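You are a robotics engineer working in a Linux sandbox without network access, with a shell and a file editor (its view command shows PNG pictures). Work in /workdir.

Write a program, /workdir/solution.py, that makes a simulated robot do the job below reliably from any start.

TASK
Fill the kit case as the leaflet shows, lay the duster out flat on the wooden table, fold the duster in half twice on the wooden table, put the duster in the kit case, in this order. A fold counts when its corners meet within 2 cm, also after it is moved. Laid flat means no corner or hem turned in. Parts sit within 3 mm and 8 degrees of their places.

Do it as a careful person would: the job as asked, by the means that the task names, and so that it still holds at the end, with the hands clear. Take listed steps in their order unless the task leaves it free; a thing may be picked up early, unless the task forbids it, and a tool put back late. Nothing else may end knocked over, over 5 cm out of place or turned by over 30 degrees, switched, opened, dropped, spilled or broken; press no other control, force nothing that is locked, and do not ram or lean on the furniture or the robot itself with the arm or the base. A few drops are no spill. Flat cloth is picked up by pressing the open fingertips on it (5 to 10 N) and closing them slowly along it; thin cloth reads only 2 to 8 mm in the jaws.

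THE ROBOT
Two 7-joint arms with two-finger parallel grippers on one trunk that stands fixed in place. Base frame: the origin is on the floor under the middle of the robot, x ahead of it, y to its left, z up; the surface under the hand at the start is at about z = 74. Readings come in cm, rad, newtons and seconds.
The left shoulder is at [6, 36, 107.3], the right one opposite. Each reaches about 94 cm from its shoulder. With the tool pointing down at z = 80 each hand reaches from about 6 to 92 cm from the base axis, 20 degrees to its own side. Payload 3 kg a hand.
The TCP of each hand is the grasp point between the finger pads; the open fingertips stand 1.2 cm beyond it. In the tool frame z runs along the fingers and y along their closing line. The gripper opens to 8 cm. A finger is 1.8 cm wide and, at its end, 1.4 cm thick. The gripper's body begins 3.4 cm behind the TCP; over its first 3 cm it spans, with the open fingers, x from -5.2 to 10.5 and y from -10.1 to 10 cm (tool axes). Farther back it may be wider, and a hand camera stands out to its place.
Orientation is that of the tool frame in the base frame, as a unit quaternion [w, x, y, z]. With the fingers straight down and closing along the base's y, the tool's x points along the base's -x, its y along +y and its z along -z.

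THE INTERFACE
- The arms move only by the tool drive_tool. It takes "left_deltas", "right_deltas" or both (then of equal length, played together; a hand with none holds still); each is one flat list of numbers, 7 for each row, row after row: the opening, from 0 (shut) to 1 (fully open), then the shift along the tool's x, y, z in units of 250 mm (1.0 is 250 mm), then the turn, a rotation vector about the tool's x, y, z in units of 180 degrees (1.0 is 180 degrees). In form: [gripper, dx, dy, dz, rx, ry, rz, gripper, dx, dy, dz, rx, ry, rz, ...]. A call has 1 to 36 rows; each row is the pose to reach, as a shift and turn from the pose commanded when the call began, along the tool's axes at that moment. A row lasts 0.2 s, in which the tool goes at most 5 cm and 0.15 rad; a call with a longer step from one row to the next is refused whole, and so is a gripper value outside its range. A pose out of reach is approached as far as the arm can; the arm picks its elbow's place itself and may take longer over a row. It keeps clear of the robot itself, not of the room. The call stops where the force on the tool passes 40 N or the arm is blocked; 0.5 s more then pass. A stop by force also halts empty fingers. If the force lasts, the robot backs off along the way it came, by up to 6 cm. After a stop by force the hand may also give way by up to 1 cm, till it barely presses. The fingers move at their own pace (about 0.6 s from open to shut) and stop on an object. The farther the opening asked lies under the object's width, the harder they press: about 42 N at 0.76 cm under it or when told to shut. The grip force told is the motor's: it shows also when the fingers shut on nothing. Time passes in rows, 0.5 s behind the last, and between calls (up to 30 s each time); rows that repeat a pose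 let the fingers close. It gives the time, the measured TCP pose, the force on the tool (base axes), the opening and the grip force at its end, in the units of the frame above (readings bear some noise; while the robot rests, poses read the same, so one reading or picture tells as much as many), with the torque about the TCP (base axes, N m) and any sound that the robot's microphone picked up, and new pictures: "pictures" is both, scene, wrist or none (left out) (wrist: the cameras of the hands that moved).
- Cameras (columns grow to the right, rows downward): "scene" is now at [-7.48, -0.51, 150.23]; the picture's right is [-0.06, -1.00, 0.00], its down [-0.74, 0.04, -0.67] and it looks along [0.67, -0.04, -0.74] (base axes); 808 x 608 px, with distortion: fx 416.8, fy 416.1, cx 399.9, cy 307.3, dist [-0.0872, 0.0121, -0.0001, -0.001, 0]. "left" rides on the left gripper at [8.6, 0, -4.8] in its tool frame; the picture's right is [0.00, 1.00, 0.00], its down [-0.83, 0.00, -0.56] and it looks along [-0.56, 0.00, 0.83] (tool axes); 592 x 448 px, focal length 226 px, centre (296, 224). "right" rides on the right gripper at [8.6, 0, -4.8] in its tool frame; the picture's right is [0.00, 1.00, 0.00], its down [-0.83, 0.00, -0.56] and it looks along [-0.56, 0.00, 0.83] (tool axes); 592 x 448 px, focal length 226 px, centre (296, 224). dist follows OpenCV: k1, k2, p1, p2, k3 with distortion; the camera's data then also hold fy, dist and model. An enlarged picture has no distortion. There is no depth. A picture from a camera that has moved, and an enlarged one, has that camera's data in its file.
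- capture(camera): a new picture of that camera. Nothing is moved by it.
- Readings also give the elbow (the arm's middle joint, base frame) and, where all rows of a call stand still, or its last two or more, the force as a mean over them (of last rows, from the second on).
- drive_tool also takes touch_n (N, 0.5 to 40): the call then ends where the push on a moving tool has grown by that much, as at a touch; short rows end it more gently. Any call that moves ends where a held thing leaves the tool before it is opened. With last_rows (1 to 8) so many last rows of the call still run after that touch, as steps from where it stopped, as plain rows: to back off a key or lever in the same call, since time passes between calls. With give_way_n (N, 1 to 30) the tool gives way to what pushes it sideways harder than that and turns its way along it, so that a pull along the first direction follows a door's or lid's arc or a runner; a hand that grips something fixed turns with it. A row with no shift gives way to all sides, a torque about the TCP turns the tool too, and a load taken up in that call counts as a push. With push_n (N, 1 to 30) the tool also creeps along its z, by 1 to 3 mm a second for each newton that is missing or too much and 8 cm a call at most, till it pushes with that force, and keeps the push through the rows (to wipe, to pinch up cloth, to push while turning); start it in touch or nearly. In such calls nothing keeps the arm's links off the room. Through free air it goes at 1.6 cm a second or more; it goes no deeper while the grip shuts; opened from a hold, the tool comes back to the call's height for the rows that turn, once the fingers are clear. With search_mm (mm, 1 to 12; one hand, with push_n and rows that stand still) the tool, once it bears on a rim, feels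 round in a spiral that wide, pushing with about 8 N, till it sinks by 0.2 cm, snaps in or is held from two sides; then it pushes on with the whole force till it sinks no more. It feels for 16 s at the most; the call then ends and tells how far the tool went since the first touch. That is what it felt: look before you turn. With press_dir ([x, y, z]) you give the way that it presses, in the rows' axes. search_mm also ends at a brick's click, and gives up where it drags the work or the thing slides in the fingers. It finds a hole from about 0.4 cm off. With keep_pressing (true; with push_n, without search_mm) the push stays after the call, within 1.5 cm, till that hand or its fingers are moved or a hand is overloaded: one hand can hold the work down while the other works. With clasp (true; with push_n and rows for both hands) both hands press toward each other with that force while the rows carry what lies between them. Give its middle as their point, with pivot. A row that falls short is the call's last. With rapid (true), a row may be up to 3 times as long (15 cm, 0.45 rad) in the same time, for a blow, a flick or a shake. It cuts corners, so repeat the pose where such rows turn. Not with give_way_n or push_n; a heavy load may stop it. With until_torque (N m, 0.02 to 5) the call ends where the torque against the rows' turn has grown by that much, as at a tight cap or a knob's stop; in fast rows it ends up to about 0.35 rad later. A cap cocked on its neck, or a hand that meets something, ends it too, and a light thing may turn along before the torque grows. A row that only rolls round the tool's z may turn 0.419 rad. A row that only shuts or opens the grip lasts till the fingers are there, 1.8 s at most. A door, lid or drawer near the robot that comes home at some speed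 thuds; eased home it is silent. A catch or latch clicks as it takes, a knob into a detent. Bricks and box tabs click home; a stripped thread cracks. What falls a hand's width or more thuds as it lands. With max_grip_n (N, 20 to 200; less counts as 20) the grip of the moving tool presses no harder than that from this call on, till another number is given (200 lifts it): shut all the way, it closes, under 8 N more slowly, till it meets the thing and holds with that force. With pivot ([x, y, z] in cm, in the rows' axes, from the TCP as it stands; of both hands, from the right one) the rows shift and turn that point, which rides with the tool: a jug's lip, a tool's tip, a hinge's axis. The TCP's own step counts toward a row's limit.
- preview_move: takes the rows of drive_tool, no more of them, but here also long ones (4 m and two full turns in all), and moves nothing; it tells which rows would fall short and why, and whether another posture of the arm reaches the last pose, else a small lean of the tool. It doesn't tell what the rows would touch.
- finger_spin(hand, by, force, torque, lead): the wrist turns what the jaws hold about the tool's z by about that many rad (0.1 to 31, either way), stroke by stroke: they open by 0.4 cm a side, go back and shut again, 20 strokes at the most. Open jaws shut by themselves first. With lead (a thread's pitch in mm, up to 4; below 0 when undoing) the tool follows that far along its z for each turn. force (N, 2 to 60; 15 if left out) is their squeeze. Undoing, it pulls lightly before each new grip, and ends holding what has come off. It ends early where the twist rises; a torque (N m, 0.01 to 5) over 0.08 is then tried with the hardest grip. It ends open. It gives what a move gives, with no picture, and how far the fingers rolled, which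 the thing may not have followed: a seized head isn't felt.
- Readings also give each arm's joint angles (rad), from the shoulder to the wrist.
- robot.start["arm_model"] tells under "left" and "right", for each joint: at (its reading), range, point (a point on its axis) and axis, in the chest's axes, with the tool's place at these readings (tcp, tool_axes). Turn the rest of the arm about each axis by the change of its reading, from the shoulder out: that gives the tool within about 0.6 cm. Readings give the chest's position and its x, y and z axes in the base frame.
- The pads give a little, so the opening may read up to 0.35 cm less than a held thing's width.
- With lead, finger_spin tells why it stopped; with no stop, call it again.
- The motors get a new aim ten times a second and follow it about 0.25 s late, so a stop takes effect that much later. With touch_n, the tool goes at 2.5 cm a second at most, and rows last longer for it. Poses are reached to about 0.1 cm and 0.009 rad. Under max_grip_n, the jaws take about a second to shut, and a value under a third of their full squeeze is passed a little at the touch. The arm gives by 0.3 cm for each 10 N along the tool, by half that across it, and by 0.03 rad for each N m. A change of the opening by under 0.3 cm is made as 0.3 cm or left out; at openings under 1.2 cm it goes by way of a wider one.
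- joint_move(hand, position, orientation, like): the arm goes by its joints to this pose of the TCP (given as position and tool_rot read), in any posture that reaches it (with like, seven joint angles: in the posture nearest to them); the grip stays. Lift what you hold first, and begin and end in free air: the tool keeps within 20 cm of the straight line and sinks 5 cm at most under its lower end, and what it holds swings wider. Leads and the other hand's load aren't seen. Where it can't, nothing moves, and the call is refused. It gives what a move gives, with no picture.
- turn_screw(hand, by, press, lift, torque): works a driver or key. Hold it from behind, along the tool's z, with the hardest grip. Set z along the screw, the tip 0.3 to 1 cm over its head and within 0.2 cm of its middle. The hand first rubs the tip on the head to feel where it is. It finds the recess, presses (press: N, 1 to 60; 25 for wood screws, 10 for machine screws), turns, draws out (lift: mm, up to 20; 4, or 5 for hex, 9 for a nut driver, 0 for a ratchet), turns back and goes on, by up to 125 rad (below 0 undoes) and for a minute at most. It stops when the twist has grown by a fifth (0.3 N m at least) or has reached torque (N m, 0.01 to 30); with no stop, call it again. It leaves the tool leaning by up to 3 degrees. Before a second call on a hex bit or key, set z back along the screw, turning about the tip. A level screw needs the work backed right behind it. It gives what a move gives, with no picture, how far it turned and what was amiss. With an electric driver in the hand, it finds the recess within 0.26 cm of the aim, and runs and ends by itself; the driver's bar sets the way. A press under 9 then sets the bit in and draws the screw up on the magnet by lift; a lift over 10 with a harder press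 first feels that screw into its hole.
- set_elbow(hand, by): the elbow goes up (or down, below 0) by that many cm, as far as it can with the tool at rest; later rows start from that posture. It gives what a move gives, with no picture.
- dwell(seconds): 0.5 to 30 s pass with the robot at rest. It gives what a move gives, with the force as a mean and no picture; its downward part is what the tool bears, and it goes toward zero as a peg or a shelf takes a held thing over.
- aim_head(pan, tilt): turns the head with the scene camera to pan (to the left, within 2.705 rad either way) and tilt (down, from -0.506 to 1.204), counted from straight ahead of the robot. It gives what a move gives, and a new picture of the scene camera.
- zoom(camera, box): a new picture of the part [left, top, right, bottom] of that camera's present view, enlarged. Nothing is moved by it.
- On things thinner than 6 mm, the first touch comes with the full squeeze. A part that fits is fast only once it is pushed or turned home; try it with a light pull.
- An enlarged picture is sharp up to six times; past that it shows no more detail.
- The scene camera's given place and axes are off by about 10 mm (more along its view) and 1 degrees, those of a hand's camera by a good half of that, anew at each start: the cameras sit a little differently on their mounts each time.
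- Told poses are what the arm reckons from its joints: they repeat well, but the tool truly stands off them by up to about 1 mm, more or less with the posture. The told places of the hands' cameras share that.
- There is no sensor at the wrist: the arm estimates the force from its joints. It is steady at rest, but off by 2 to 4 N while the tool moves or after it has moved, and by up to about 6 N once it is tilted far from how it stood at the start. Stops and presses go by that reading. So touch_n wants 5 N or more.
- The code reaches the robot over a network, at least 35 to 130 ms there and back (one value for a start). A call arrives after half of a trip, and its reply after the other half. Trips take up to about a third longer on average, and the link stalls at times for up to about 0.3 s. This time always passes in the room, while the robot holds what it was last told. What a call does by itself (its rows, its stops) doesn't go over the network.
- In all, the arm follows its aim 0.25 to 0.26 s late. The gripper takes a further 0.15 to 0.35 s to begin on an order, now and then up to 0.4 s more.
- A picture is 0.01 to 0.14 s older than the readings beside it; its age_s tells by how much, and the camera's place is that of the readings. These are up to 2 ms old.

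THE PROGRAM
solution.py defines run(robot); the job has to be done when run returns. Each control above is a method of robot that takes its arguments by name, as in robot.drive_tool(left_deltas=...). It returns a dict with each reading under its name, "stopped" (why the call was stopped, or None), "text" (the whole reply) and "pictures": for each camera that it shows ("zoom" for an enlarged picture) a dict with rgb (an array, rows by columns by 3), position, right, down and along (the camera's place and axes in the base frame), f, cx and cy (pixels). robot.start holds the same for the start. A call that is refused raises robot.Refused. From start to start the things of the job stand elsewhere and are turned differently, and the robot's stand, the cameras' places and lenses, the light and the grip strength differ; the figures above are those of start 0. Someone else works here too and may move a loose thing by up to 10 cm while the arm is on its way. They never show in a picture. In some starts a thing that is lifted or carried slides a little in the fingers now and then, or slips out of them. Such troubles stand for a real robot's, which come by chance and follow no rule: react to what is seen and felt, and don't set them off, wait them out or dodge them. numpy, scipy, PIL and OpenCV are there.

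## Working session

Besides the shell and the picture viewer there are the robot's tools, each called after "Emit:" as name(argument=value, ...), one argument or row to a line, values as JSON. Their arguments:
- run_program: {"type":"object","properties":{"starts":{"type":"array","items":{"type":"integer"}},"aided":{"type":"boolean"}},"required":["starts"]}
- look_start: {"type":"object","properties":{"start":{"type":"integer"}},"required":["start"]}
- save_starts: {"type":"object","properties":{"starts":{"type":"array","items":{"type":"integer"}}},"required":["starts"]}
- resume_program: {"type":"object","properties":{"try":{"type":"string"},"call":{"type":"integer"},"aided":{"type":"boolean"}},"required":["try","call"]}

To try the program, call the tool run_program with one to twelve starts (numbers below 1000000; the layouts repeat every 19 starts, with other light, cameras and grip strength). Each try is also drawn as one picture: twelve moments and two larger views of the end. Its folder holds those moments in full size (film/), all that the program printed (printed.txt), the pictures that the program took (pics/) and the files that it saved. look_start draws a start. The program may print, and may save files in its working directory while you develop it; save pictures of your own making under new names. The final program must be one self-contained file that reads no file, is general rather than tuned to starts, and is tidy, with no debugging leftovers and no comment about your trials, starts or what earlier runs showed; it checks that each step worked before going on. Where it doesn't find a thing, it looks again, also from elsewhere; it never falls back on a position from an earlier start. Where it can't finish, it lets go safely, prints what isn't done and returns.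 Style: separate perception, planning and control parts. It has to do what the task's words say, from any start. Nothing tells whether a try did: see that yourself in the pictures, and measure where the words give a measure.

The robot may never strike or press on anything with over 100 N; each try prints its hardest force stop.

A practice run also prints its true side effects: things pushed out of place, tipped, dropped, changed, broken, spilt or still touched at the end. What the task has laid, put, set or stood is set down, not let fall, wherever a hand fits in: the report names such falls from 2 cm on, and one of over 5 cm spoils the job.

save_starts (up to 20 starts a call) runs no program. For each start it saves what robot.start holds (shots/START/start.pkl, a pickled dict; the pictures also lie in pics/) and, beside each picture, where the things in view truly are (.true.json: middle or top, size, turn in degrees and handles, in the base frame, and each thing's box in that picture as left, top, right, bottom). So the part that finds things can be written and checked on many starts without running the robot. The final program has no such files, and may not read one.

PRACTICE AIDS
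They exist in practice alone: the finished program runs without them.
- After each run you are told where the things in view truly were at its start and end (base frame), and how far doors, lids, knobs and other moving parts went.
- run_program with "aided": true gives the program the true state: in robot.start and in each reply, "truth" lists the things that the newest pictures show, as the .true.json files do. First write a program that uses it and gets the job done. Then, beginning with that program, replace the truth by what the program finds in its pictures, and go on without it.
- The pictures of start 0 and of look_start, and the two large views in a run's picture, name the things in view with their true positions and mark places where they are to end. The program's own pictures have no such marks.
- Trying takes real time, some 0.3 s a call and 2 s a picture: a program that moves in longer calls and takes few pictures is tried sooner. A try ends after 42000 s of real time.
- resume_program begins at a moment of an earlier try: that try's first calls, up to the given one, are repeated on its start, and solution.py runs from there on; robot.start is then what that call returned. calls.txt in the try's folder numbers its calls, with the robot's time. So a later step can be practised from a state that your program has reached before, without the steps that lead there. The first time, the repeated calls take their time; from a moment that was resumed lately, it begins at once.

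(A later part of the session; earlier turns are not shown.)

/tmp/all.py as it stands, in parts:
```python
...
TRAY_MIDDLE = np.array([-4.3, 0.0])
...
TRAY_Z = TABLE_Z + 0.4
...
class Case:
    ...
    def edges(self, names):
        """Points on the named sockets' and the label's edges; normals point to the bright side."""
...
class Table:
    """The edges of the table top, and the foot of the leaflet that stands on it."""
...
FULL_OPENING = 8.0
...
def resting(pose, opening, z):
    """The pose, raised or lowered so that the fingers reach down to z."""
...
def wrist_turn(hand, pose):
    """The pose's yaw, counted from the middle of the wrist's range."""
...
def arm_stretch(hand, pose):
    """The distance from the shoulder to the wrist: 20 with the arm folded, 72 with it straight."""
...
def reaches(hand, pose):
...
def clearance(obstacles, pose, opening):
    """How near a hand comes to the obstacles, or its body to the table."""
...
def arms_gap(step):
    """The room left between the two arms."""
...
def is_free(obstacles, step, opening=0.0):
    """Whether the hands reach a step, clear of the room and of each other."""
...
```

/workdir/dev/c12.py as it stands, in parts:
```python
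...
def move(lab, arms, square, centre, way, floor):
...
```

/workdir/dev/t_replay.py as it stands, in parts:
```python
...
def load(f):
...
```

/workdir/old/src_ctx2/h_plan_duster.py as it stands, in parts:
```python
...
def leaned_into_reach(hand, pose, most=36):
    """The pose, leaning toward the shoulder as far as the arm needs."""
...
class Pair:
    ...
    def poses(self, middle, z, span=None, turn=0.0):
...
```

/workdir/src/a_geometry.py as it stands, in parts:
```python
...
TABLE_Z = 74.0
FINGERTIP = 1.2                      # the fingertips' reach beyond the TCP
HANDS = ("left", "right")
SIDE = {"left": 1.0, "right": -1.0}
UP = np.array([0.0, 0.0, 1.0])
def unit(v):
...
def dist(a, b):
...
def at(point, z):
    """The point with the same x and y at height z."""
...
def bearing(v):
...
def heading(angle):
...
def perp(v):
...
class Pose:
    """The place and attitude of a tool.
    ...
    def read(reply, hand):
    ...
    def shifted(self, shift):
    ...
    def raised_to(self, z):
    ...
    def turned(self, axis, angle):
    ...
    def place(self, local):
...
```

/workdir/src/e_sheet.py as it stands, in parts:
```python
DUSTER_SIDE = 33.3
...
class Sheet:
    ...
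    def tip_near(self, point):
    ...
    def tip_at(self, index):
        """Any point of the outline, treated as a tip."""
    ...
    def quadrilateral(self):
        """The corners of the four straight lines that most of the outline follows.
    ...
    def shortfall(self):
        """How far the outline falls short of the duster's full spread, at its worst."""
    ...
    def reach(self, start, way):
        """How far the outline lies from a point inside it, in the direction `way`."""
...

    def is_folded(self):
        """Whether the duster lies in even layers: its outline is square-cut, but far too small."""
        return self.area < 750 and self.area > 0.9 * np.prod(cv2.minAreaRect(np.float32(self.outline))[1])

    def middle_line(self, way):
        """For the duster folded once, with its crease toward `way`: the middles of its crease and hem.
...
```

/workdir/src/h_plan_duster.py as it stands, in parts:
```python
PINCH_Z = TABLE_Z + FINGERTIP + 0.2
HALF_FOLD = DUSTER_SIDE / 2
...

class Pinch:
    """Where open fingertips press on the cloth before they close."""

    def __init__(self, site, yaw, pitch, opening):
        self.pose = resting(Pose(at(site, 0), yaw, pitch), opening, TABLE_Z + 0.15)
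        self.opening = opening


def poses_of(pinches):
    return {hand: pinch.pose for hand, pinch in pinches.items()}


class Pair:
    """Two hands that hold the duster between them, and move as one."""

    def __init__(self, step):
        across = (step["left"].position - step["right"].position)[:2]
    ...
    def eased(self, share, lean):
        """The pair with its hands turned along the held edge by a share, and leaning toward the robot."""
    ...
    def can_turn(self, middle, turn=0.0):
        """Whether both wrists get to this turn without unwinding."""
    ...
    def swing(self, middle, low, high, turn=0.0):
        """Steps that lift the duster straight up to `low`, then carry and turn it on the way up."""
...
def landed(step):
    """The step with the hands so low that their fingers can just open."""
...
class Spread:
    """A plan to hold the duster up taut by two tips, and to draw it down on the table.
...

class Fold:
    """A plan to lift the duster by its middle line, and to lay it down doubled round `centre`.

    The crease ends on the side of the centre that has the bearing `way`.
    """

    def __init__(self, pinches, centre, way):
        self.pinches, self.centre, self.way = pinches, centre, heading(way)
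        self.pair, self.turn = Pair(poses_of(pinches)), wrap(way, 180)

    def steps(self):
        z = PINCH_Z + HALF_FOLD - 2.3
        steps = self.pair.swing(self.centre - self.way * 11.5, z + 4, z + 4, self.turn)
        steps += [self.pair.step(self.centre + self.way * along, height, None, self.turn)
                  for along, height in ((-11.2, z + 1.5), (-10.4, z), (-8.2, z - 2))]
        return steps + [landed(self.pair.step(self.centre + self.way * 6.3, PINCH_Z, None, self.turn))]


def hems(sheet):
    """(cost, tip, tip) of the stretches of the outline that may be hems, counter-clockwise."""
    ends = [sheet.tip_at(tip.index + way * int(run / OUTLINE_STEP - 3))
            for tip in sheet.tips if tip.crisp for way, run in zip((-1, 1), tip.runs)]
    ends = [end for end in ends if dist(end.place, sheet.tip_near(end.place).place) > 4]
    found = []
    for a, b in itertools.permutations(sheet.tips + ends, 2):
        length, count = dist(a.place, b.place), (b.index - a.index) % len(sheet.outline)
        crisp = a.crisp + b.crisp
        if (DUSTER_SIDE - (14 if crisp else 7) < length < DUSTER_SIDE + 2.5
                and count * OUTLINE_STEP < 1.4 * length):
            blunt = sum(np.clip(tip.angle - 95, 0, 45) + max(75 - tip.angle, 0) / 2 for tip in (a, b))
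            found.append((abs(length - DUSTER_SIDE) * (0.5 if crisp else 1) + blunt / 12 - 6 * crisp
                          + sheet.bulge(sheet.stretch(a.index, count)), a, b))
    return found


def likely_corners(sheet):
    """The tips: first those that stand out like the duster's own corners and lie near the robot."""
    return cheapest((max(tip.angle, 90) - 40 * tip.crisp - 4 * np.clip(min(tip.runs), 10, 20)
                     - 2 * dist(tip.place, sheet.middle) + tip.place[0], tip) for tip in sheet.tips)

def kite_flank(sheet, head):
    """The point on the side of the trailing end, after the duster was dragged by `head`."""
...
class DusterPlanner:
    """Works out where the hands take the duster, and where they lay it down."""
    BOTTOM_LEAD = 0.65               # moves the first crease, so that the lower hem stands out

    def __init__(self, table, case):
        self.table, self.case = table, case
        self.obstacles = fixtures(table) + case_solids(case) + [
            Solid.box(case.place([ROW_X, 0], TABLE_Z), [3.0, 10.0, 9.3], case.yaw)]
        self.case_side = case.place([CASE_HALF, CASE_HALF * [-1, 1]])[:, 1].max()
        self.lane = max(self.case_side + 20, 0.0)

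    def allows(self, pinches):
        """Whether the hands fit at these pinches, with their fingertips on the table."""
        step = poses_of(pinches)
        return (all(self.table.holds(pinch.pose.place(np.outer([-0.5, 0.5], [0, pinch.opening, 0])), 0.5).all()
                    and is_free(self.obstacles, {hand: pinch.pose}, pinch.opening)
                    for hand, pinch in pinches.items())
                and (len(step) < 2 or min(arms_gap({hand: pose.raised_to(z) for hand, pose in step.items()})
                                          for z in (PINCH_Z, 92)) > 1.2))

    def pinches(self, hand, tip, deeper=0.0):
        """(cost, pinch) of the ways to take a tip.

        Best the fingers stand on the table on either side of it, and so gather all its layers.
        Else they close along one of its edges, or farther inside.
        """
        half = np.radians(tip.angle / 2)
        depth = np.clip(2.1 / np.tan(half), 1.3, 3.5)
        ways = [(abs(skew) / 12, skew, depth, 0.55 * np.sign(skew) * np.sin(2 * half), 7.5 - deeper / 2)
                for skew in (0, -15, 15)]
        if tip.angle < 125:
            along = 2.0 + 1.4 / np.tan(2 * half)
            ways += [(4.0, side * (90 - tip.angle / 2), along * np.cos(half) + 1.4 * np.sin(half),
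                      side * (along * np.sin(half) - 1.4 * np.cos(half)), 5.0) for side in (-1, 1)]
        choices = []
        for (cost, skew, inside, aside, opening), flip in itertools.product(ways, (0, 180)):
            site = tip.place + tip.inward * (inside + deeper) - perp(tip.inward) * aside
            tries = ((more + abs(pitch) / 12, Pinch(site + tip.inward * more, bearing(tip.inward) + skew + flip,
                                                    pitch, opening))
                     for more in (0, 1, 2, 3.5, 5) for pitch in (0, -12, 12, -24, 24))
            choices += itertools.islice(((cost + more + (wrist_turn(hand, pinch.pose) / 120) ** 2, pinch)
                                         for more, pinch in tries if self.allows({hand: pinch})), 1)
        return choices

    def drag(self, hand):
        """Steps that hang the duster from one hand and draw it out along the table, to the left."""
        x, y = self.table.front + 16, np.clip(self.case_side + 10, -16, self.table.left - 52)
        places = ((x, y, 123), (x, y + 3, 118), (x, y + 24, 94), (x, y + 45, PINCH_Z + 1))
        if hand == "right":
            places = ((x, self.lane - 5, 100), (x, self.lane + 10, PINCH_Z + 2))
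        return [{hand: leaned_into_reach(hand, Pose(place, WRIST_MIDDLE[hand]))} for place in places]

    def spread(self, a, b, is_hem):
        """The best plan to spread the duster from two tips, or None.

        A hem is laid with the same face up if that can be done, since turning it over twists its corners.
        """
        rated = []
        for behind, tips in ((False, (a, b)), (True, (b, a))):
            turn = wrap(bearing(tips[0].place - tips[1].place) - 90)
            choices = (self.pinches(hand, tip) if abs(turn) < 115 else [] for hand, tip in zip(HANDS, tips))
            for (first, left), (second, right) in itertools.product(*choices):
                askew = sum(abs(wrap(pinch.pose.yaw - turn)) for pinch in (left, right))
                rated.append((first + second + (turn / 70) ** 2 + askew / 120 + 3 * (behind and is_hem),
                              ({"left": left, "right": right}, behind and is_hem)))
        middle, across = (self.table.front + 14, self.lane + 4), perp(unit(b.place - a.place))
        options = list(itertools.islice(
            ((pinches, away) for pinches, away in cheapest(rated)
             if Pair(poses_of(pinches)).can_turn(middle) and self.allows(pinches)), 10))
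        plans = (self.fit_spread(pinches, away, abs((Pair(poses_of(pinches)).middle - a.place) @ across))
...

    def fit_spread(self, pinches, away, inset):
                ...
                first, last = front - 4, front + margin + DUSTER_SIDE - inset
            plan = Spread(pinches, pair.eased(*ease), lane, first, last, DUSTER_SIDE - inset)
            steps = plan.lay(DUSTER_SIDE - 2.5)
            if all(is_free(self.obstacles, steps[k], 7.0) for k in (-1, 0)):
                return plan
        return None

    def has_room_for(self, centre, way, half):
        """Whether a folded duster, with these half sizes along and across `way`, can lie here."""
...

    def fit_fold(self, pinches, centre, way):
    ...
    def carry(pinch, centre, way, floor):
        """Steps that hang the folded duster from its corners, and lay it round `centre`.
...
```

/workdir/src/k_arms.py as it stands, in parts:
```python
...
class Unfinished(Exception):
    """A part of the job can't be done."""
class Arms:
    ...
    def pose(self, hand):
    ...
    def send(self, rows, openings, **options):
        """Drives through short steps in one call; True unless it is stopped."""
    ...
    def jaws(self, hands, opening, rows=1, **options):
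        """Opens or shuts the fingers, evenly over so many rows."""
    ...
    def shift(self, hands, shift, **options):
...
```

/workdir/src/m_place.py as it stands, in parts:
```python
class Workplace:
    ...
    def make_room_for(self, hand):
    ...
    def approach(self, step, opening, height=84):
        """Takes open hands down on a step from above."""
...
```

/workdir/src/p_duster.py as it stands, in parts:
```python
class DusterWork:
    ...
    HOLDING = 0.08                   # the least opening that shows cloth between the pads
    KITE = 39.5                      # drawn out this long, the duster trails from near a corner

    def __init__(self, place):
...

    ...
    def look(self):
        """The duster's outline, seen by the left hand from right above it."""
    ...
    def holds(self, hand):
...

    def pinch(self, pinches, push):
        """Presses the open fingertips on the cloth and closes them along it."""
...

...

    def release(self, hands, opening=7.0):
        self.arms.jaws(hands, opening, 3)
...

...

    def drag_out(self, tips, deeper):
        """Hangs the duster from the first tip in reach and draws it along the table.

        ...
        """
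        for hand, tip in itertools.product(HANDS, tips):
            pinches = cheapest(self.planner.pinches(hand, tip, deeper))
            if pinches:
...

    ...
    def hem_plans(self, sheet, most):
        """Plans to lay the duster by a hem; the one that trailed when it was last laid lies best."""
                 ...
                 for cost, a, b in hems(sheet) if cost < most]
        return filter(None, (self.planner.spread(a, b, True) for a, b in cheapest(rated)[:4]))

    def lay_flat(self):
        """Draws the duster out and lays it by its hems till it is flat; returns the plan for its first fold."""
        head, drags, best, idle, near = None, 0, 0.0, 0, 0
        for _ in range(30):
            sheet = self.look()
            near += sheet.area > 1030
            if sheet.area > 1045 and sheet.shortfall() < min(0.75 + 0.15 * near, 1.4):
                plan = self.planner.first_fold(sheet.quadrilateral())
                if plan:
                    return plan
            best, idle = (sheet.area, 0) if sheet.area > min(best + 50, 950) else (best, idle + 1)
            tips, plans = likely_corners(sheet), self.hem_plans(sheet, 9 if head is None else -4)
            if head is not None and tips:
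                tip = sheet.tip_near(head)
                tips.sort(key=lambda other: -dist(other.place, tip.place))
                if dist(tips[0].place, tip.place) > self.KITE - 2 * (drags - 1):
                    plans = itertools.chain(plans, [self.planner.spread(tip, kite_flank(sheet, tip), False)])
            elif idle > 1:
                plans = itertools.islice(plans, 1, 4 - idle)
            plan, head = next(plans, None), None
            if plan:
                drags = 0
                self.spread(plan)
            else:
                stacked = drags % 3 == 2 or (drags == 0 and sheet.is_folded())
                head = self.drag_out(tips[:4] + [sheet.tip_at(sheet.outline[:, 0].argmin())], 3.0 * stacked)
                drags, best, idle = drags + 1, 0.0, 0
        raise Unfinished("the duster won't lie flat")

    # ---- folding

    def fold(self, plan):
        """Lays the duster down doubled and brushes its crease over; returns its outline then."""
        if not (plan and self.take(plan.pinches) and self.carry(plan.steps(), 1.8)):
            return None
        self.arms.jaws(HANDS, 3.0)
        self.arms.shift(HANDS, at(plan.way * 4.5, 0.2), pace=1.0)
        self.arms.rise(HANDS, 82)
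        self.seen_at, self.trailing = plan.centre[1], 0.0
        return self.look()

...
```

View /workdir/v/a.png

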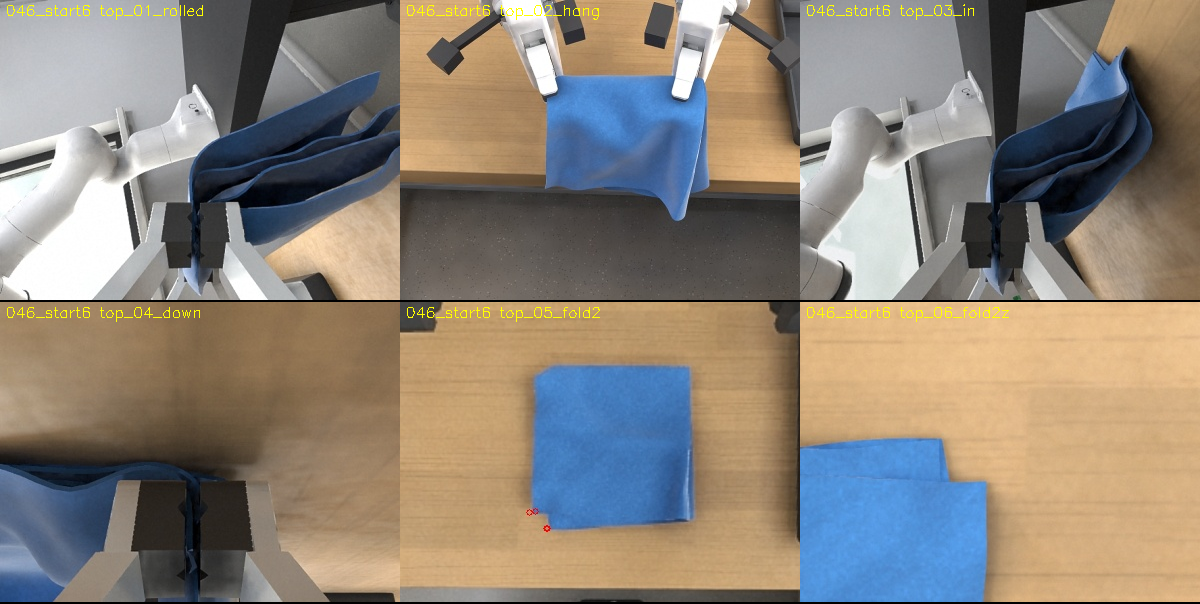

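```bash
cd /workdir
cp -r src old/src_ctx6 && python3 - <<'EOF'
import re
p='src/h_plan_duster.py'; s=open(p).read()

old=s[s.index('class Pinch:'):s.index('def poses_of')]
s=s.replace(old,'''class Pinch:
    """Where open fingertips close on the cloth: pressed on it, or with no `push`, from either side of it."""

    def __init__(self, site, yaw, pitch, opening, push=7.0):
        tips = Pose((0, 0, 0), yaw, pitch).place([0, 0, FINGERTIP])
        self.pose = resting(Pose(at(site, 0) - tips, yaw, pitch), opening, TABLE_Z + 0.15)
        self.opening, self.push = opening, push

    def fingertips(self):
        """The corners of the two fingertips' ends."""
        half = self.opening / 2
        return self.pose.place([[[x, side * y, FINGERTIP] for x in (-0.9, 0.9) for y in (half, half + 1.4)]
                                for side in (-1, 1)])


''')

old=s[s.index('class Fold:'):s.index('def hems(sheet)')]
s=s.replace(old,'''class Fold:
    """A plan to lift the duster by its middle line, and to lay it down doubled round `centre`.

    The hanging halves are drawn in over the table's front edge, which brushes both backward.
    Where they bend on to the table, the layers shift against each other; so the hands lean
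    forward, and bend them as much the other way.
    """
    LEAN = 72

    def __init__(self, pinches, front, centre, stretch, parting):
        self.pinches, self.front, self.centre = pinches, front, centre
        self.parting = parting       # how far the fingers open as they push the crease over
        self.pair = Pair(poses_of(pinches))
        self.pair.span += stretch
        self.gathered = max(pinch.opening for pinch in pinches.values()) / 2

    def leaning(self, x, z):
        """A step in which the hands lean as far as the table and their reach let them."""
        upright = self.pair.step(np.array([x, self.centre[1]]), z)
        for lean in range(self.LEAN, -1, -3):
            step = {hand: pose.turned([0, 1, 0], lean) for hand, pose in upright.items()}
            if all(clearance([], pose, 0.0) > 0.8 and arm_stretch(hand, pose) < 70 for hand, pose in step.items()):
                break
        return step

    def lift(self):
        z = PINCH_Z + HALF_FOLD - self.gathered + 3.2
        return self.pair.swing(np.array([self.front + 5, self.centre[1]]), z, z) + [
            self.leaning(self.front + x, z) for x in (2, -0.5)]

    def lay(self):
        z = PINCH_Z + HALF_FOLD - self.gathered - 3.5
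        end = self.centre + [HALF_FOLD / 2 - self.gathered + 0.7, 0]
        places = [(self.front - 0.5, z), (self.front + 4, z),
                  *np.linspace((self.front + 9, z), (end[0], PINCH_Z + 0.9), 6)[:-1]]
        return [self.leaning(*place) for place in places] + [landed(self.pair.step(end, PINCH_Z))]


''')

old=s[s.index('    BOTTOM_LEAD = 0.65'):s.index('    def __init__(self, table, case):')]
s=s.replace(old,'\n')
s=s.replace('''        self.lane = max(self.case_side + 20, 0.0)
''','''        self.lane = max(self.case_side + 20, 0.0)
        self.refused = []            # (hand, pose) of pinches that the arms couldn't get to
''')
old=s[s.index('    def allows(self, pinches):'):s.index('    def drag(self, hand):')]
s=s.replace(old,'''    def allows(self, pinches):
        """Whether the hands fit at these pinches, with their fingertips on the table."""
        step = poses_of(pinches)
        if any(hand in step and dist(step[hand].position, pose.position) < 2
               and dist(step[hand].axes, pose.axes) < 0.15 for hand, pose in self.refused):
            return False
        return (all(self.table.holds(pinch.fingertips(), -0.3).all()
                    and is_free(self.obstacles, {hand: pinch.pose}, pinch.opening)
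                    for hand, pinch in pinches.items())
                and (len(step) < 2 or min(arms_gap({hand: pose.raised_to(z) for hand, pose in step.items()})
                                          for z in (PINCH_Z, 92)) > 1.2))

    def pinches(self, hand, sheet, tip):
        """(cost, pinch) of the ways to take a tip: best across it, else along one of its edges."""
        half = np.radians(tip.angle / 2)
        depth = np.clip(3.3 / np.tan(half) - 0.9, 1.4, 4.0)
        ways = [(abs(skew) / 12, skew, depth, 0.55 * np.sign(skew) * np.sin(2 * half)) for skew in (0, -15, 15)]
        if tip.angle < 125:
            along = 2.8 + 1.4 / np.tan(2 * half)
            ways += [(4.0, side * (90 - tip.angle / 2), along * np.cos(half) + 1.4 * np.sin(half),
                      side * (along * np.sin(half) - 1.4 * np.cos(half))) for side in (-1, 1)]
        choices = []
        for (cost, skew, inside, aside), flip in itertools.product(ways, (0, 180)):
            site = tip.place + tip.inward * inside - perp(tip.inward) * aside
            tries = ((more + abs(pitch) / 12, Pinch(site + tip.inward * more, bearing(tip.inward) + skew + flip,
                                                    pitch, 5.0))
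                     for more in (0, 1, 2, 3.5, 5) for pitch in (0, -12, 12, -24, 24))
            choices += itertools.islice(((cost + more + (wrist_turn(hand, pinch.pose) / 120) ** 2, pinch)
                                         for more, pinch in tries if self.allows({hand: pinch})), 1)
        for _, pinch in choices:
            if max(sheet.depth(corners).max() for corners in pinch.fingertips()) < 0.1:
                pinch.push = 0.0
        return choices

''')
s=s.replace('def spread(self, a, b, is_hem):','def spread(self, sheet, a, b, is_hem):').replace('self.pinches(hand, tip) if abs(turn)','self.pinches(hand, sheet, tip) if abs(turn)')
s=s.replace('''            plan = Spread(pinches, pair.eased(*ease), lane, first, last, DUSTER_SIDE - inset)
            steps = plan.lay(DUSTER_SIDE - 2.5)
            if all(is_free(self.obstacles, steps[k], 7.0) for k in (-1, 0)):
''','''            plan = Spread(pinches, pair.eased(*ease), lane, first, last, DUSTER_SIDE - inset)
            steps = plan.lay(DUSTER_SIDE - 2.5)
            if all(plan.pair.can_turn(np.array([x, lane])) and is_free(self.obstacles, step, 7.0)
                   for x, step in ((last, steps[-1]), (first, steps[0]))):
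''')
old=s[s.index('    def has_room_for(self'):]
s=s.replace(old,'''    def fit_fold(self, pinches, centre, half_width, stretch, parting):
        """The plan that lays the doubled duster round `centre`, if it and the hands have room there."""
        plan = Fold(pinches, self.table.front, centre, stretch, parting)
        if (centre[1] - half_width > self.case_side + 1.5 and plan.pair.can_turn(centre)
                and all(is_free(self.obstacles, step, 3.0) for step in plan.lift()[-3:] + plan.lay())):
            return plan
        return None

    def first_fold(self, corners):
        """The plan for the flat duster with these corners, or None."""
        right, left = (corners[0] + corners[3]) / 2, (corners[1] + corners[2]) / 2
        across = unit(left - right)
        pinches = {hand: Pinch(end - SIDE[hand] * across * 1.3, bearing(-SIDE[hand] * across), 0, 5.5)
                   for hand, end in (("left", left), ("right", right))}
        for x, y in itertools.product((14, 12.5, 16), (2, 5, 8, -1, 11)) if self.allows(pinches) else ():
            centre, half = np.array([self.table.front + x, self.lane + y]), np.array([HALF_FOLD / 2 + 1, 0])
            plan = self.second_fold(centre + half, centre - half) and self.fit_fold(pinches, centre, HALF_FOLD, 0.0, 3.0)
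            if plan:
                return plan
        return None

    def second_fold(self, crease, hem):
        """The plan for the strip, from the middles of its crease and of its hems, or None.

        The hands lean outward, so that their fingertips bite with an edge and gather both layers.
        """
        inward = unit(crease - hem)
        for lean in (18, 14, 21):
            pinches = {"right": Pinch(hem + inward * 1.7, bearing(inward), -18, FULL_OPENING, 10.0),
                       "left": Pinch(crease - inward * 1.55, bearing(-inward), -lean, 6.8, 10.0)}
            for x, y in itertools.product((15, 13.5), (2, 5, -1, 8)) if self.allows(pinches) else ():
                centre = np.array([self.table.front + x, self.lane + y])
                plan = self.fit_fold(pinches, centre, HALF_FOLD / 2 + 3, 0.8, FULL_OPENING)
                if plan:
                    return plan
        return None

    def stack_pinch(self, square):
        """The right hand's pinch from either side of the folded duster's four corners, or None."""
        corners = square.quadrilateral()
        inward = unit(corners[1] - corners[3])
        along, across = square.outline @ inward, square.outline @ perp(inward)
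        for depth in along.min() + np.arange(3.8, 2.0, -0.05):
            tip = across[along < depth]
            if np.ptp(tip) < FULL_OPENING - 0.5:
                break
        site = inward * (depth - 0.9) + perp(inward) * (tip.min() + tip.max()) / 2
        pinch = Pinch(site, bearing(inward), 0, FULL_OPENING, 0.0)
        return pinch if self.allows({"right": pinch}) else None

    def stow(self, pinch):
        """Steps that hang the folded duster from its corners, and steps that lay it along the tray's diagonal.

        The hand leans toward the cloth as far as this hangs down, so that it doesn't work loose.
        """
        start, inward = pinch.pose, at(heading(pinch.pose.yaw), 0)
        lift = [Pose(start.position + inward * along + UP * up, start.yaw, pitch)
                for along, up, pitch in ((2, 6, 25), (7, 14, 45), (14, 25, 50))]
        middle, yaw = self.case.place(TRAY_MIDDLE, TRAY_Z), self.case.yaw + 45
        lay = [Pose(middle - at(heading(yaw), 0) * along + UP * up, yaw, pitch) for along, up, pitch in (
            (-8.5, 26, 50), (-8.5, 21, 50), (-3, 16, 45), (3.3, 9.5, 30), (9.1, 3, 10), (9.1, 1.5, 3))]
        return [[{"right": leaned_into_reach("right", pose)} for pose in poses] for poses in (lift + lay[:1], lay[1:])]
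''')
open(p,'w').write(s)

p='src/e_sheet.py'; s=open(p).read()
old=s[s.index('    def is_folded(self):'):]
s=s.replace(old,'''    def middle_line(self):
        """For the duster folded once, its hems toward the robot: the middles of its crease and hems.

        None if the outline isn't that of a half.
        """
        corners, sides = self.quadrilateral(), self.sides()
        if sides[1::2].min() < DUSTER_SIDE - 1.5 or np.abs(sides[::2] - DUSTER_SIDE / 2).max() > 1.6:
            return None
        crease, hem = corners[:2].mean(0), corners[2:].mean(0)
        out = unit(hem - crease)
        beyond = min(self.reach(hem - out * 4 + perp(out) * aside, out) for aside in (-4.6, 4.6)) - 4
        return crease, hem + out * beyond

    def is_quarter(self):
        """Whether the outline is that of the duster neatly folded twice."""
        return bool(np.all(np.abs(self.sides() - DUSTER_SIDE / 2) < 1.6))
''')
open(p,'w').write(s)

p='src/p_duster.py'; s=open(p).read()
s=s.replace('''    KITE = 39.5                      # drawn out this long, the duster trails from near a corner
''','')
old=s[s.index('    def pinch(self, pinches, push):'):s.index('    def release(self')]
s=s.replace(old,'''    def press_shut(self, pinches, more):
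        """Presses the open fingertips on the cloth and closes them along it."""
        arms, now = self.arms, self.arms.poses(pinches)
        shares = (1, 1, 1, 1, 0.85, 0.7, 0.55, 0.4, 0.2, 0, 0)
        rows = [{hand: pose.shifted(pose.axes[:, 1] * 0.03 * (k % 2)) for hand, pose in now.items()}
                for k in range(len(shares))]
        openings = [{hand: pinch.opening * share for hand, pinch in pinches.items()} for share in shares]
        down = np.mean([-UP @ pose.axes for pose in now.values()], axis=0)
        push = max(pinch.push for pinch in pinches.values()) + more
        if not arms.send(rows, openings, push_n=push, press_dir=down.tolist(), max_grip_n=30):
            arms.jaws(pinches, 0.0)

    def sweep_shut(self, hand):
        """Lowers the open fingertips till they touch, and closes them without pressing."""
        self.arms.shift([hand], UP * -1.0, pace=0.12, touch_n=5)
        self.arms.jaws([hand], 0.0, 4, max_grip_n=200)

    def pinch(self, pinches, more=0.0, in_turn=False):
        """Pinches the cloth, with both hands at once or one after the other; False if they can't get there."""
        start = {hand: pose.shifted(UP * 0.55) for hand, pose in poses_of(pinches).items()}
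        if in_turn:
            start["left"] = start["left"].shifted(UP)
        if not self.place.approach(start, {hand: pinch.opening for hand, pinch in pinches.items()}):
            self.planner.refused += poses_of(pinches).items()
            return False
        pressed = {hand: pinch for hand, pinch in pinches.items() if pinch.push}
        if in_turn:
            self.press_shut({"right": pressed.pop("right")}, more)
            self.arms.shift(["left"], -UP)
        if pressed:
            self.press_shut(pressed, more)
        for hand in pinches:
            if not pinches[hand].push:
                self.sweep_shut(hand)
        self.arms.shift(pinches, UP * 0.6)
        return True

    def take(self, pinches, in_turn=False):
        """Pinches up the cloth, once more with a hand that comes up empty; True if all hands hold it."""
        if len(pinches) == 1:
            self.place.make_room_for(*pinches)
        if self.pinch(pinches, 0.0, in_turn):
            empty = {hand: pinch for hand, pinch in pinches.items() if not self.holds(hand)}
            if not empty or (self.pinch(empty, 3.0) and all(self.holds(hand) for hand in pinches)):
                self.planner.refused = []
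                return True
        self.release(pinches)
        return False

''')
s=s.replace('def drag_out(self, tips, deeper):','def drag_out(self, sheet, tips):').replace('self.planner.pinches(hand, tip, deeper)','self.planner.pinches(hand, sheet, tip)')
s=s.replace('self.planner.spread(a, b, True)','self.planner.spread(sheet, a, b, True)')
old=s[s.index('    def lay_flat(self):'):]
s=s.replace(old,'''    def lay_flat(self):
        """Draws the duster out and lays it by its hems till it is flat; returns the plan for its first fold."""
        head, best, idle, near = None, 0.0, 0, 0
        for _ in range(30):
            sheet = self.look()
            near += sheet.area > 1030
            if sheet.area > 1045 and sheet.shortfall() < min(0.75 + 0.15 * near, 1.4):
                plan = self.planner.first_fold(sheet.quadrilateral())
                if plan:
                    return plan
            best, idle = (sheet.area, 0) if sheet.area > min(best + 50, 950) else (best, idle + 1)
            tips, plans = likely_corners(sheet), self.hem_plans(sheet, 9 if head is None else -4)
            if head is not None and tips:
                tip = sheet.tip_near(head)
                tips.sort(key=lambda other: -dist(other.place, tip.place))
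                plans = itertools.chain(plans, [self.planner.spread(sheet, tip, kite_flank(sheet, tip), False)])
            elif idle > 1:
                plans = itertools.islice(plans, 1, max(4 - idle, 1))
            plan, head = next(plans, None), None
            if plan:
                self.spread(plan)
            else:
                head = self.drag_out(sheet, tips[:4] + [sheet.tip_at(sheet.outline[:, 0].argmin())])
                best, idle = 0.0, 0
        raise Unfinished("the duster won't lie flat")

    # ---- folding

    def fold(self, plan, in_turn=False):
        """Lays the duster down doubled and pushes its crease over; returns its outline then."""
        if not (plan and self.take(plan.pinches, in_turn) and self.carry(plan.lift(), 2.2)
                and self.carry(plan.lay(), 1.6)):
            return None
        shares, now = np.linspace(0, 1, 7)[1:], self.arms.poses()
        self.arms.send([{hand: pose.shifted(share * np.array([4.5, 0, 0.1])) for hand, pose in now.items()}
                        for share in shares], [dict.fromkeys(HANDS, share * plan.parting) for share in shares])
        self.arms.shift(HANDS, np.array([1.0, 0, 5]), pace=1.5)
        self.seen_at, self.trailing = plan.centre[1], 0.0
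        return self.look()

    def fold_twice(self, plan):
        """The outline of the duster after both folds, or None if one goes wrong."""
        strip = self.fold(plan)
        line = strip and strip.middle_line()
        square = line and self.fold(self.planner.second_fold(*line), in_turn=True)
        return square if square and square.is_quarter() else None

    # ---- putting it away

    def stow(self, square):
        """Lays the folded duster in the tray, and presses down the corners that it was held by."""
        arms, pinch = self.arms, self.planner.stack_pinch(square)
        if not (pinch and self.take({"right": pinch})):
            return False
        lift, lay = self.planner.stow(pinch)
        if not (self.carry(lift, 2.0) and self.carry(lay, 1.2)):
            return False
        arms.jaws(["right"], 4.5, 3)
        above = Pose(at(arms.pose("right").position, TRAY_Z + 6.5), arms.pose("right").yaw)
        arms.move({"right": above}, pace=2.0)
        arms.jaws(["right"], 0.0)
        arms.move({"right": above.raised_to(TRAY_Z + FINGERTIP + 1.0)}, pace=1.0)
        return arms.move({"right": above}, pace=1.5)

    def run(self):
        for _ in range(4):
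            square = self.fold_twice(self.lay_flat())
            if square and self.stow(square):
                return
        raise Unfinished("the duster won't stay folded")
''')
open(p,'w').write(s)
EOF
cat dev/t_fold2.py dev/t_fold1.py; cat dev/brief.py
```

```text
import sys
exec(''.join(open(f).read() for f in sorted(__import__('glob').glob('src/*.py'))))
np.set_printoptions(precision=1, suppress=True, linewidth=200)
def best(c, way, far):
    u = heading(way); near = HANDS[1 - HANDS.index(far)]; out = []
    for pf in (0, -10, -20):
        p = {far: Pinch(c + u * 7.2, way + 180, pf, 7.0), near: Pinch(c - u * 7.3, way, -20, 7.0)}
        gap = min(arms_gap({h: q.pose.raised_to(z) for h, q in p.items()}) for z in (75.4, 92))
        out.append((round(gap, 1), all(is_free([], {h: q.pose}, 7) for h, q in p.items())))
    return out
for F in (25, 35, 45):
    for y in (0, 4):
        for way, far in ((0, 'left'), (0, 'right'), (15, 'left'), (-15, 'right'), (25, 'left'), (-25, 'right')):
            print(F, y, way, far, best(np.array([F + 12 + abs(way) / 4, y]), way, far))
exec(open('dev/t_replay.py').read().split("if __name__")[0])
np.set_printoptions(precision=2)
for d in sorted(glob.glob('runs/01[01]_*')):
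    fs = sorted(glob.glob(d + '/look*.pkl')); prev = None
    for f in fs:
        D = pickle.load(open(f, 'rb'))
        if D['tag'] == 'fold1':
            _, T, pic, s = load(prev); C0 = np.array(pickle.load(open(prev, 'rb'))['truth']['own_corners']); C = np.array(D['truth']['own_corners']); Q = s.quadrilateral()
            idx = [int(np.linalg.norm(C0[:, :2] - q, axis=1).argmin()) for q in Q]
            fr, fl, nl, nr = idx
            print(d[5:], 'short %.1f' % shortfall(s), 'centre err', ((Q[0] + Q[3] - C0[fr, :2] - C0[nr, :2]) / 2)[0].round(2), ((Q[1] + Q[2] - C0[fl, :2] - C0[nl, :2]) / 2)[0].round(2), 'B-T right', (C[nr] - C[fr])[:2], 'left', (C[nl] - C[fl])[:2], 'sides', [round(dist(C0[a], C0[b]), 1) for a, b in ((fr, nr), (fl, nl), (fr, fl), (nr, nl))])
            break
        prev = f
import sys,glob,re
run=sys.argv[1]
for d in sorted(glob.glob(f'runs/{run}_*'),key=lambda d:int(d.split('start')[1].split('_')[0])):
    if len(sys.argv)>2 and d.split('start')[1] not in sys.argv[2:]: continue
    out=[]
    for l in open(d+'/log.txt'):
        if l.startswith('LOOK'):
            m=re.search(r'LOOK (\d+) .* area (\d+) short (\S+)',l); out.append(f"[{m[1]}:{m[2]}"+(f"/{m[3]}" if int(m[2])>950 else '')+"]")
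        elif l.startswith('PINCH'):
            w=re.findall(r"'(l|r)\w+': ([\d.]+)",l); out.append(l.split()[1][:2]+':'+','.join(a+b.lstrip('0') for a,b in w))
        elif l.startswith('FOLDED'): out.append('{'+re.sub(r'\s+',' ',l[7:].strip()).split('[[')[0]+'}')
        elif l.startswith('CARRYFAIL'): out.append('CF')
        elif l.startswith('   PREVIEW'): out.append('pv')
        elif l.startswith('   REFUSED'): out.append('REF')
        elif l.startswith('Traceback'): out.append('CRASH')
        elif 'joint_move' in l: out.append('jm')
        elif 'STOP' in l and 'touch_n' not in l: out.append('!'+l.split('STOP')[1].split(':')[1][:30].strip()+'!')
    print(d.split('start')[1],' '.join(o for o in out if o))
```

```bash
cd /workdir && cat > dev/t_folds.py <<'EOF'
import sys, json, glob, time
exec(''.join(open(f).read() for f in sorted(glob.glob('src/*.py'))))
np.set_printoptions(precision=1, suppress=True, linewidth=200)
def scene(i):
    things = json.load(open(f'shots/{i}/pics/000_scene.true.json'))['things']
    g = lambda n, k: [t for t in things if t['name'] == n and k in t][0]
    tx, ty, _ = g('wooden table', 'top')['top']; T = Table.__new__(Table)
    T.front, T.back, T.right, T.left = tx - 35, tx + 35, ty - 57, ty + 57
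    L = g('leaflet', 'centre'); back = heading(L['yaw'] + 90); mid = np.array(L['centre'][:2]) - back * 9.7
    T.leaflet = mid + np.outer([-.5, .5], perp(back)) * 42
    return T, Case(*g('kit case', 'centre')['centre'][:2], 0.0), things
if __name__ == '__main__':
  for i in range(19):
    T, case, _ = scene(i); P = DusterPlanner(T, case); t = time.time()
    c = np.array([T.front + 19.5, P.lane]) + np.array([[1, -1], [1, 1], [-1, 1], [-1, -1]]) * 16.65
    f1 = P.first_fold(c); out = [i, T.front, T.right + 57]
    if f1:
        f2 = P.second_fold(f1.centre + [8.3, 0], f1.centre - [8.3, 0])
        lean = lambda f: [int(np.degrees(np.arcsin(-s[h].axes[0, 2]))) for s in f.lay()[:5:2] for h in ['right']]
        out += [f1.centre - [T.front, P.lane], lean(f1), f2.centre - [T.front, P.lane], lean(f2), round(arms_gap(poses_of(f2.pinches)), 1), round(min(arms_gap(s) for s in f2.lift()), 1)]
        pinch = Pinch(f2.centre - 6.3, 45, 0, 8, 0); lift, lay = P.stow(pinch)
        out += [P.allows({'right': pinch}), [int(s['right'].angles[1]) for s in lift + lay], all(reaches('right', s['right']) for s in lift + lay), round(min(clearance(P.obstacles, s['right'], 4.5) for s in lift + lay), 1)]
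    print(*out, round(time.time() - t, 1))
EOF
python3 dev/t_folds.py
```

```text
0 35.0 -6.5 [14.  2.] [72, 72, 59] [15.  2.] [64, 64, 47] 3.3 2.3 True [24, 45, 32, 50, 50, 45, 30, 10, 2] True 0.3 0.1Traceback (most recent call last):
  File "/workdir/dev/t_folds.py", line 14, in <module>
    T, case, _ = scene(i); P = DusterPlanner(T, case); t = time.time()
                 ~~~~~^^^
  File "/workdir/dev/t_folds.py", line 9, in scene
    L = g('leaflet', 'centre'); back = heading(L['yaw'] + 90); mid = np.array(L['centre'][:2]) - back * 9.7
  File "/workdir/dev/t_folds.py", line 6, in <lambda>
    g = lambda n, k: [t for t in things if t['name'] == n and k in t][0]
                     ~~~~~~~~~~~~~~~~~~~~~~~~~~~~~~~~~~~~~~~~~~~~~~~~^^^
IndexError: list index out of range
```

```bash
cd /workdir && python3 - <<'EOF'
import json,glob,re,pickle
out={}
for i in range(19):
    th=[]
    for f in glob.glob(f'shots/{i}/pics/*.true.json'): th+=json.load(open(f))['things']
    names={}
    for t in th: names[t['name']+('_top' if 'top' in t else '')]=t
    out[i]=names
    miss=[n for n in ['leaflet','kit case','wooden table_top','contact fluid bottle','swab tube','polish tin','dust brush','cleaning cartridge'] if n not in names]
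    print(i,miss, names.get('wooden table_top',{}).get('top'), names.get('leaflet',{}).get('centre'), names.get('leaflet',{}).get('yaw'))
pickle.dump(out,open('dev/layouts.pkl','wb'))
EOF
```

```text
0 [] [70.0, -6.5, 74.0] [87.5, -15.6, 87.3] -93.0
1 ['leaflet', 'kit case'] [70.0, -16.5, 74.0] None None
2 [] [65.0, -11.5, 74.0] [78.6, -15.1, 87.3] -84.0
3 ['leaflet'] [75.0, -1.5, 74.0] None None
4 [] [65.0, -11.5, 74.0] [77.6, -9.7, 87.3] -90.0
5 ['leaflet', 'kit case'] [65.0, -21.5, 74.0] None None
6 [] [75.0, -1.5, 74.0] [92.5, -11.2, 87.3] -92.0
7 ['leaflet'] [80.0, -6.5, 74.0] None None
8 [] [65.0, -1.5, 74.0] [82.7, -3.2, 87.3] -85.0
9 ['leaflet'] [75.0, -6.5, 74.0] None None
10 ['leaflet'] [70.0, -6.5, 74.0] None None
11 ['kit case'] [70.0, -11.5, 74.0] [88.3, -10.4, 87.3] -82.0
12 [] [65.0, -11.5, 74.0] [79.1, -12.0, 87.3] -87.0
13 [] [65.0, -21.5, 74.0] [82.1, -24.4, 87.3] -88.0
14 [] [75.0, -1.5, 74.0] [90.4, -14.9, 87.3] -95.0
15 [] [60.0, -6.5, 74.0] [75.6, -5.7, 87.3] -80.0
16 ['leaflet'] [75.0, -1.5, 74.0] None None
17 [] [60.0, -16.5, 74.0] [78.8, -23.6, 87.3] -99.0
18 ['leaflet'] [75.0, -1.5, 74.0] None None
```

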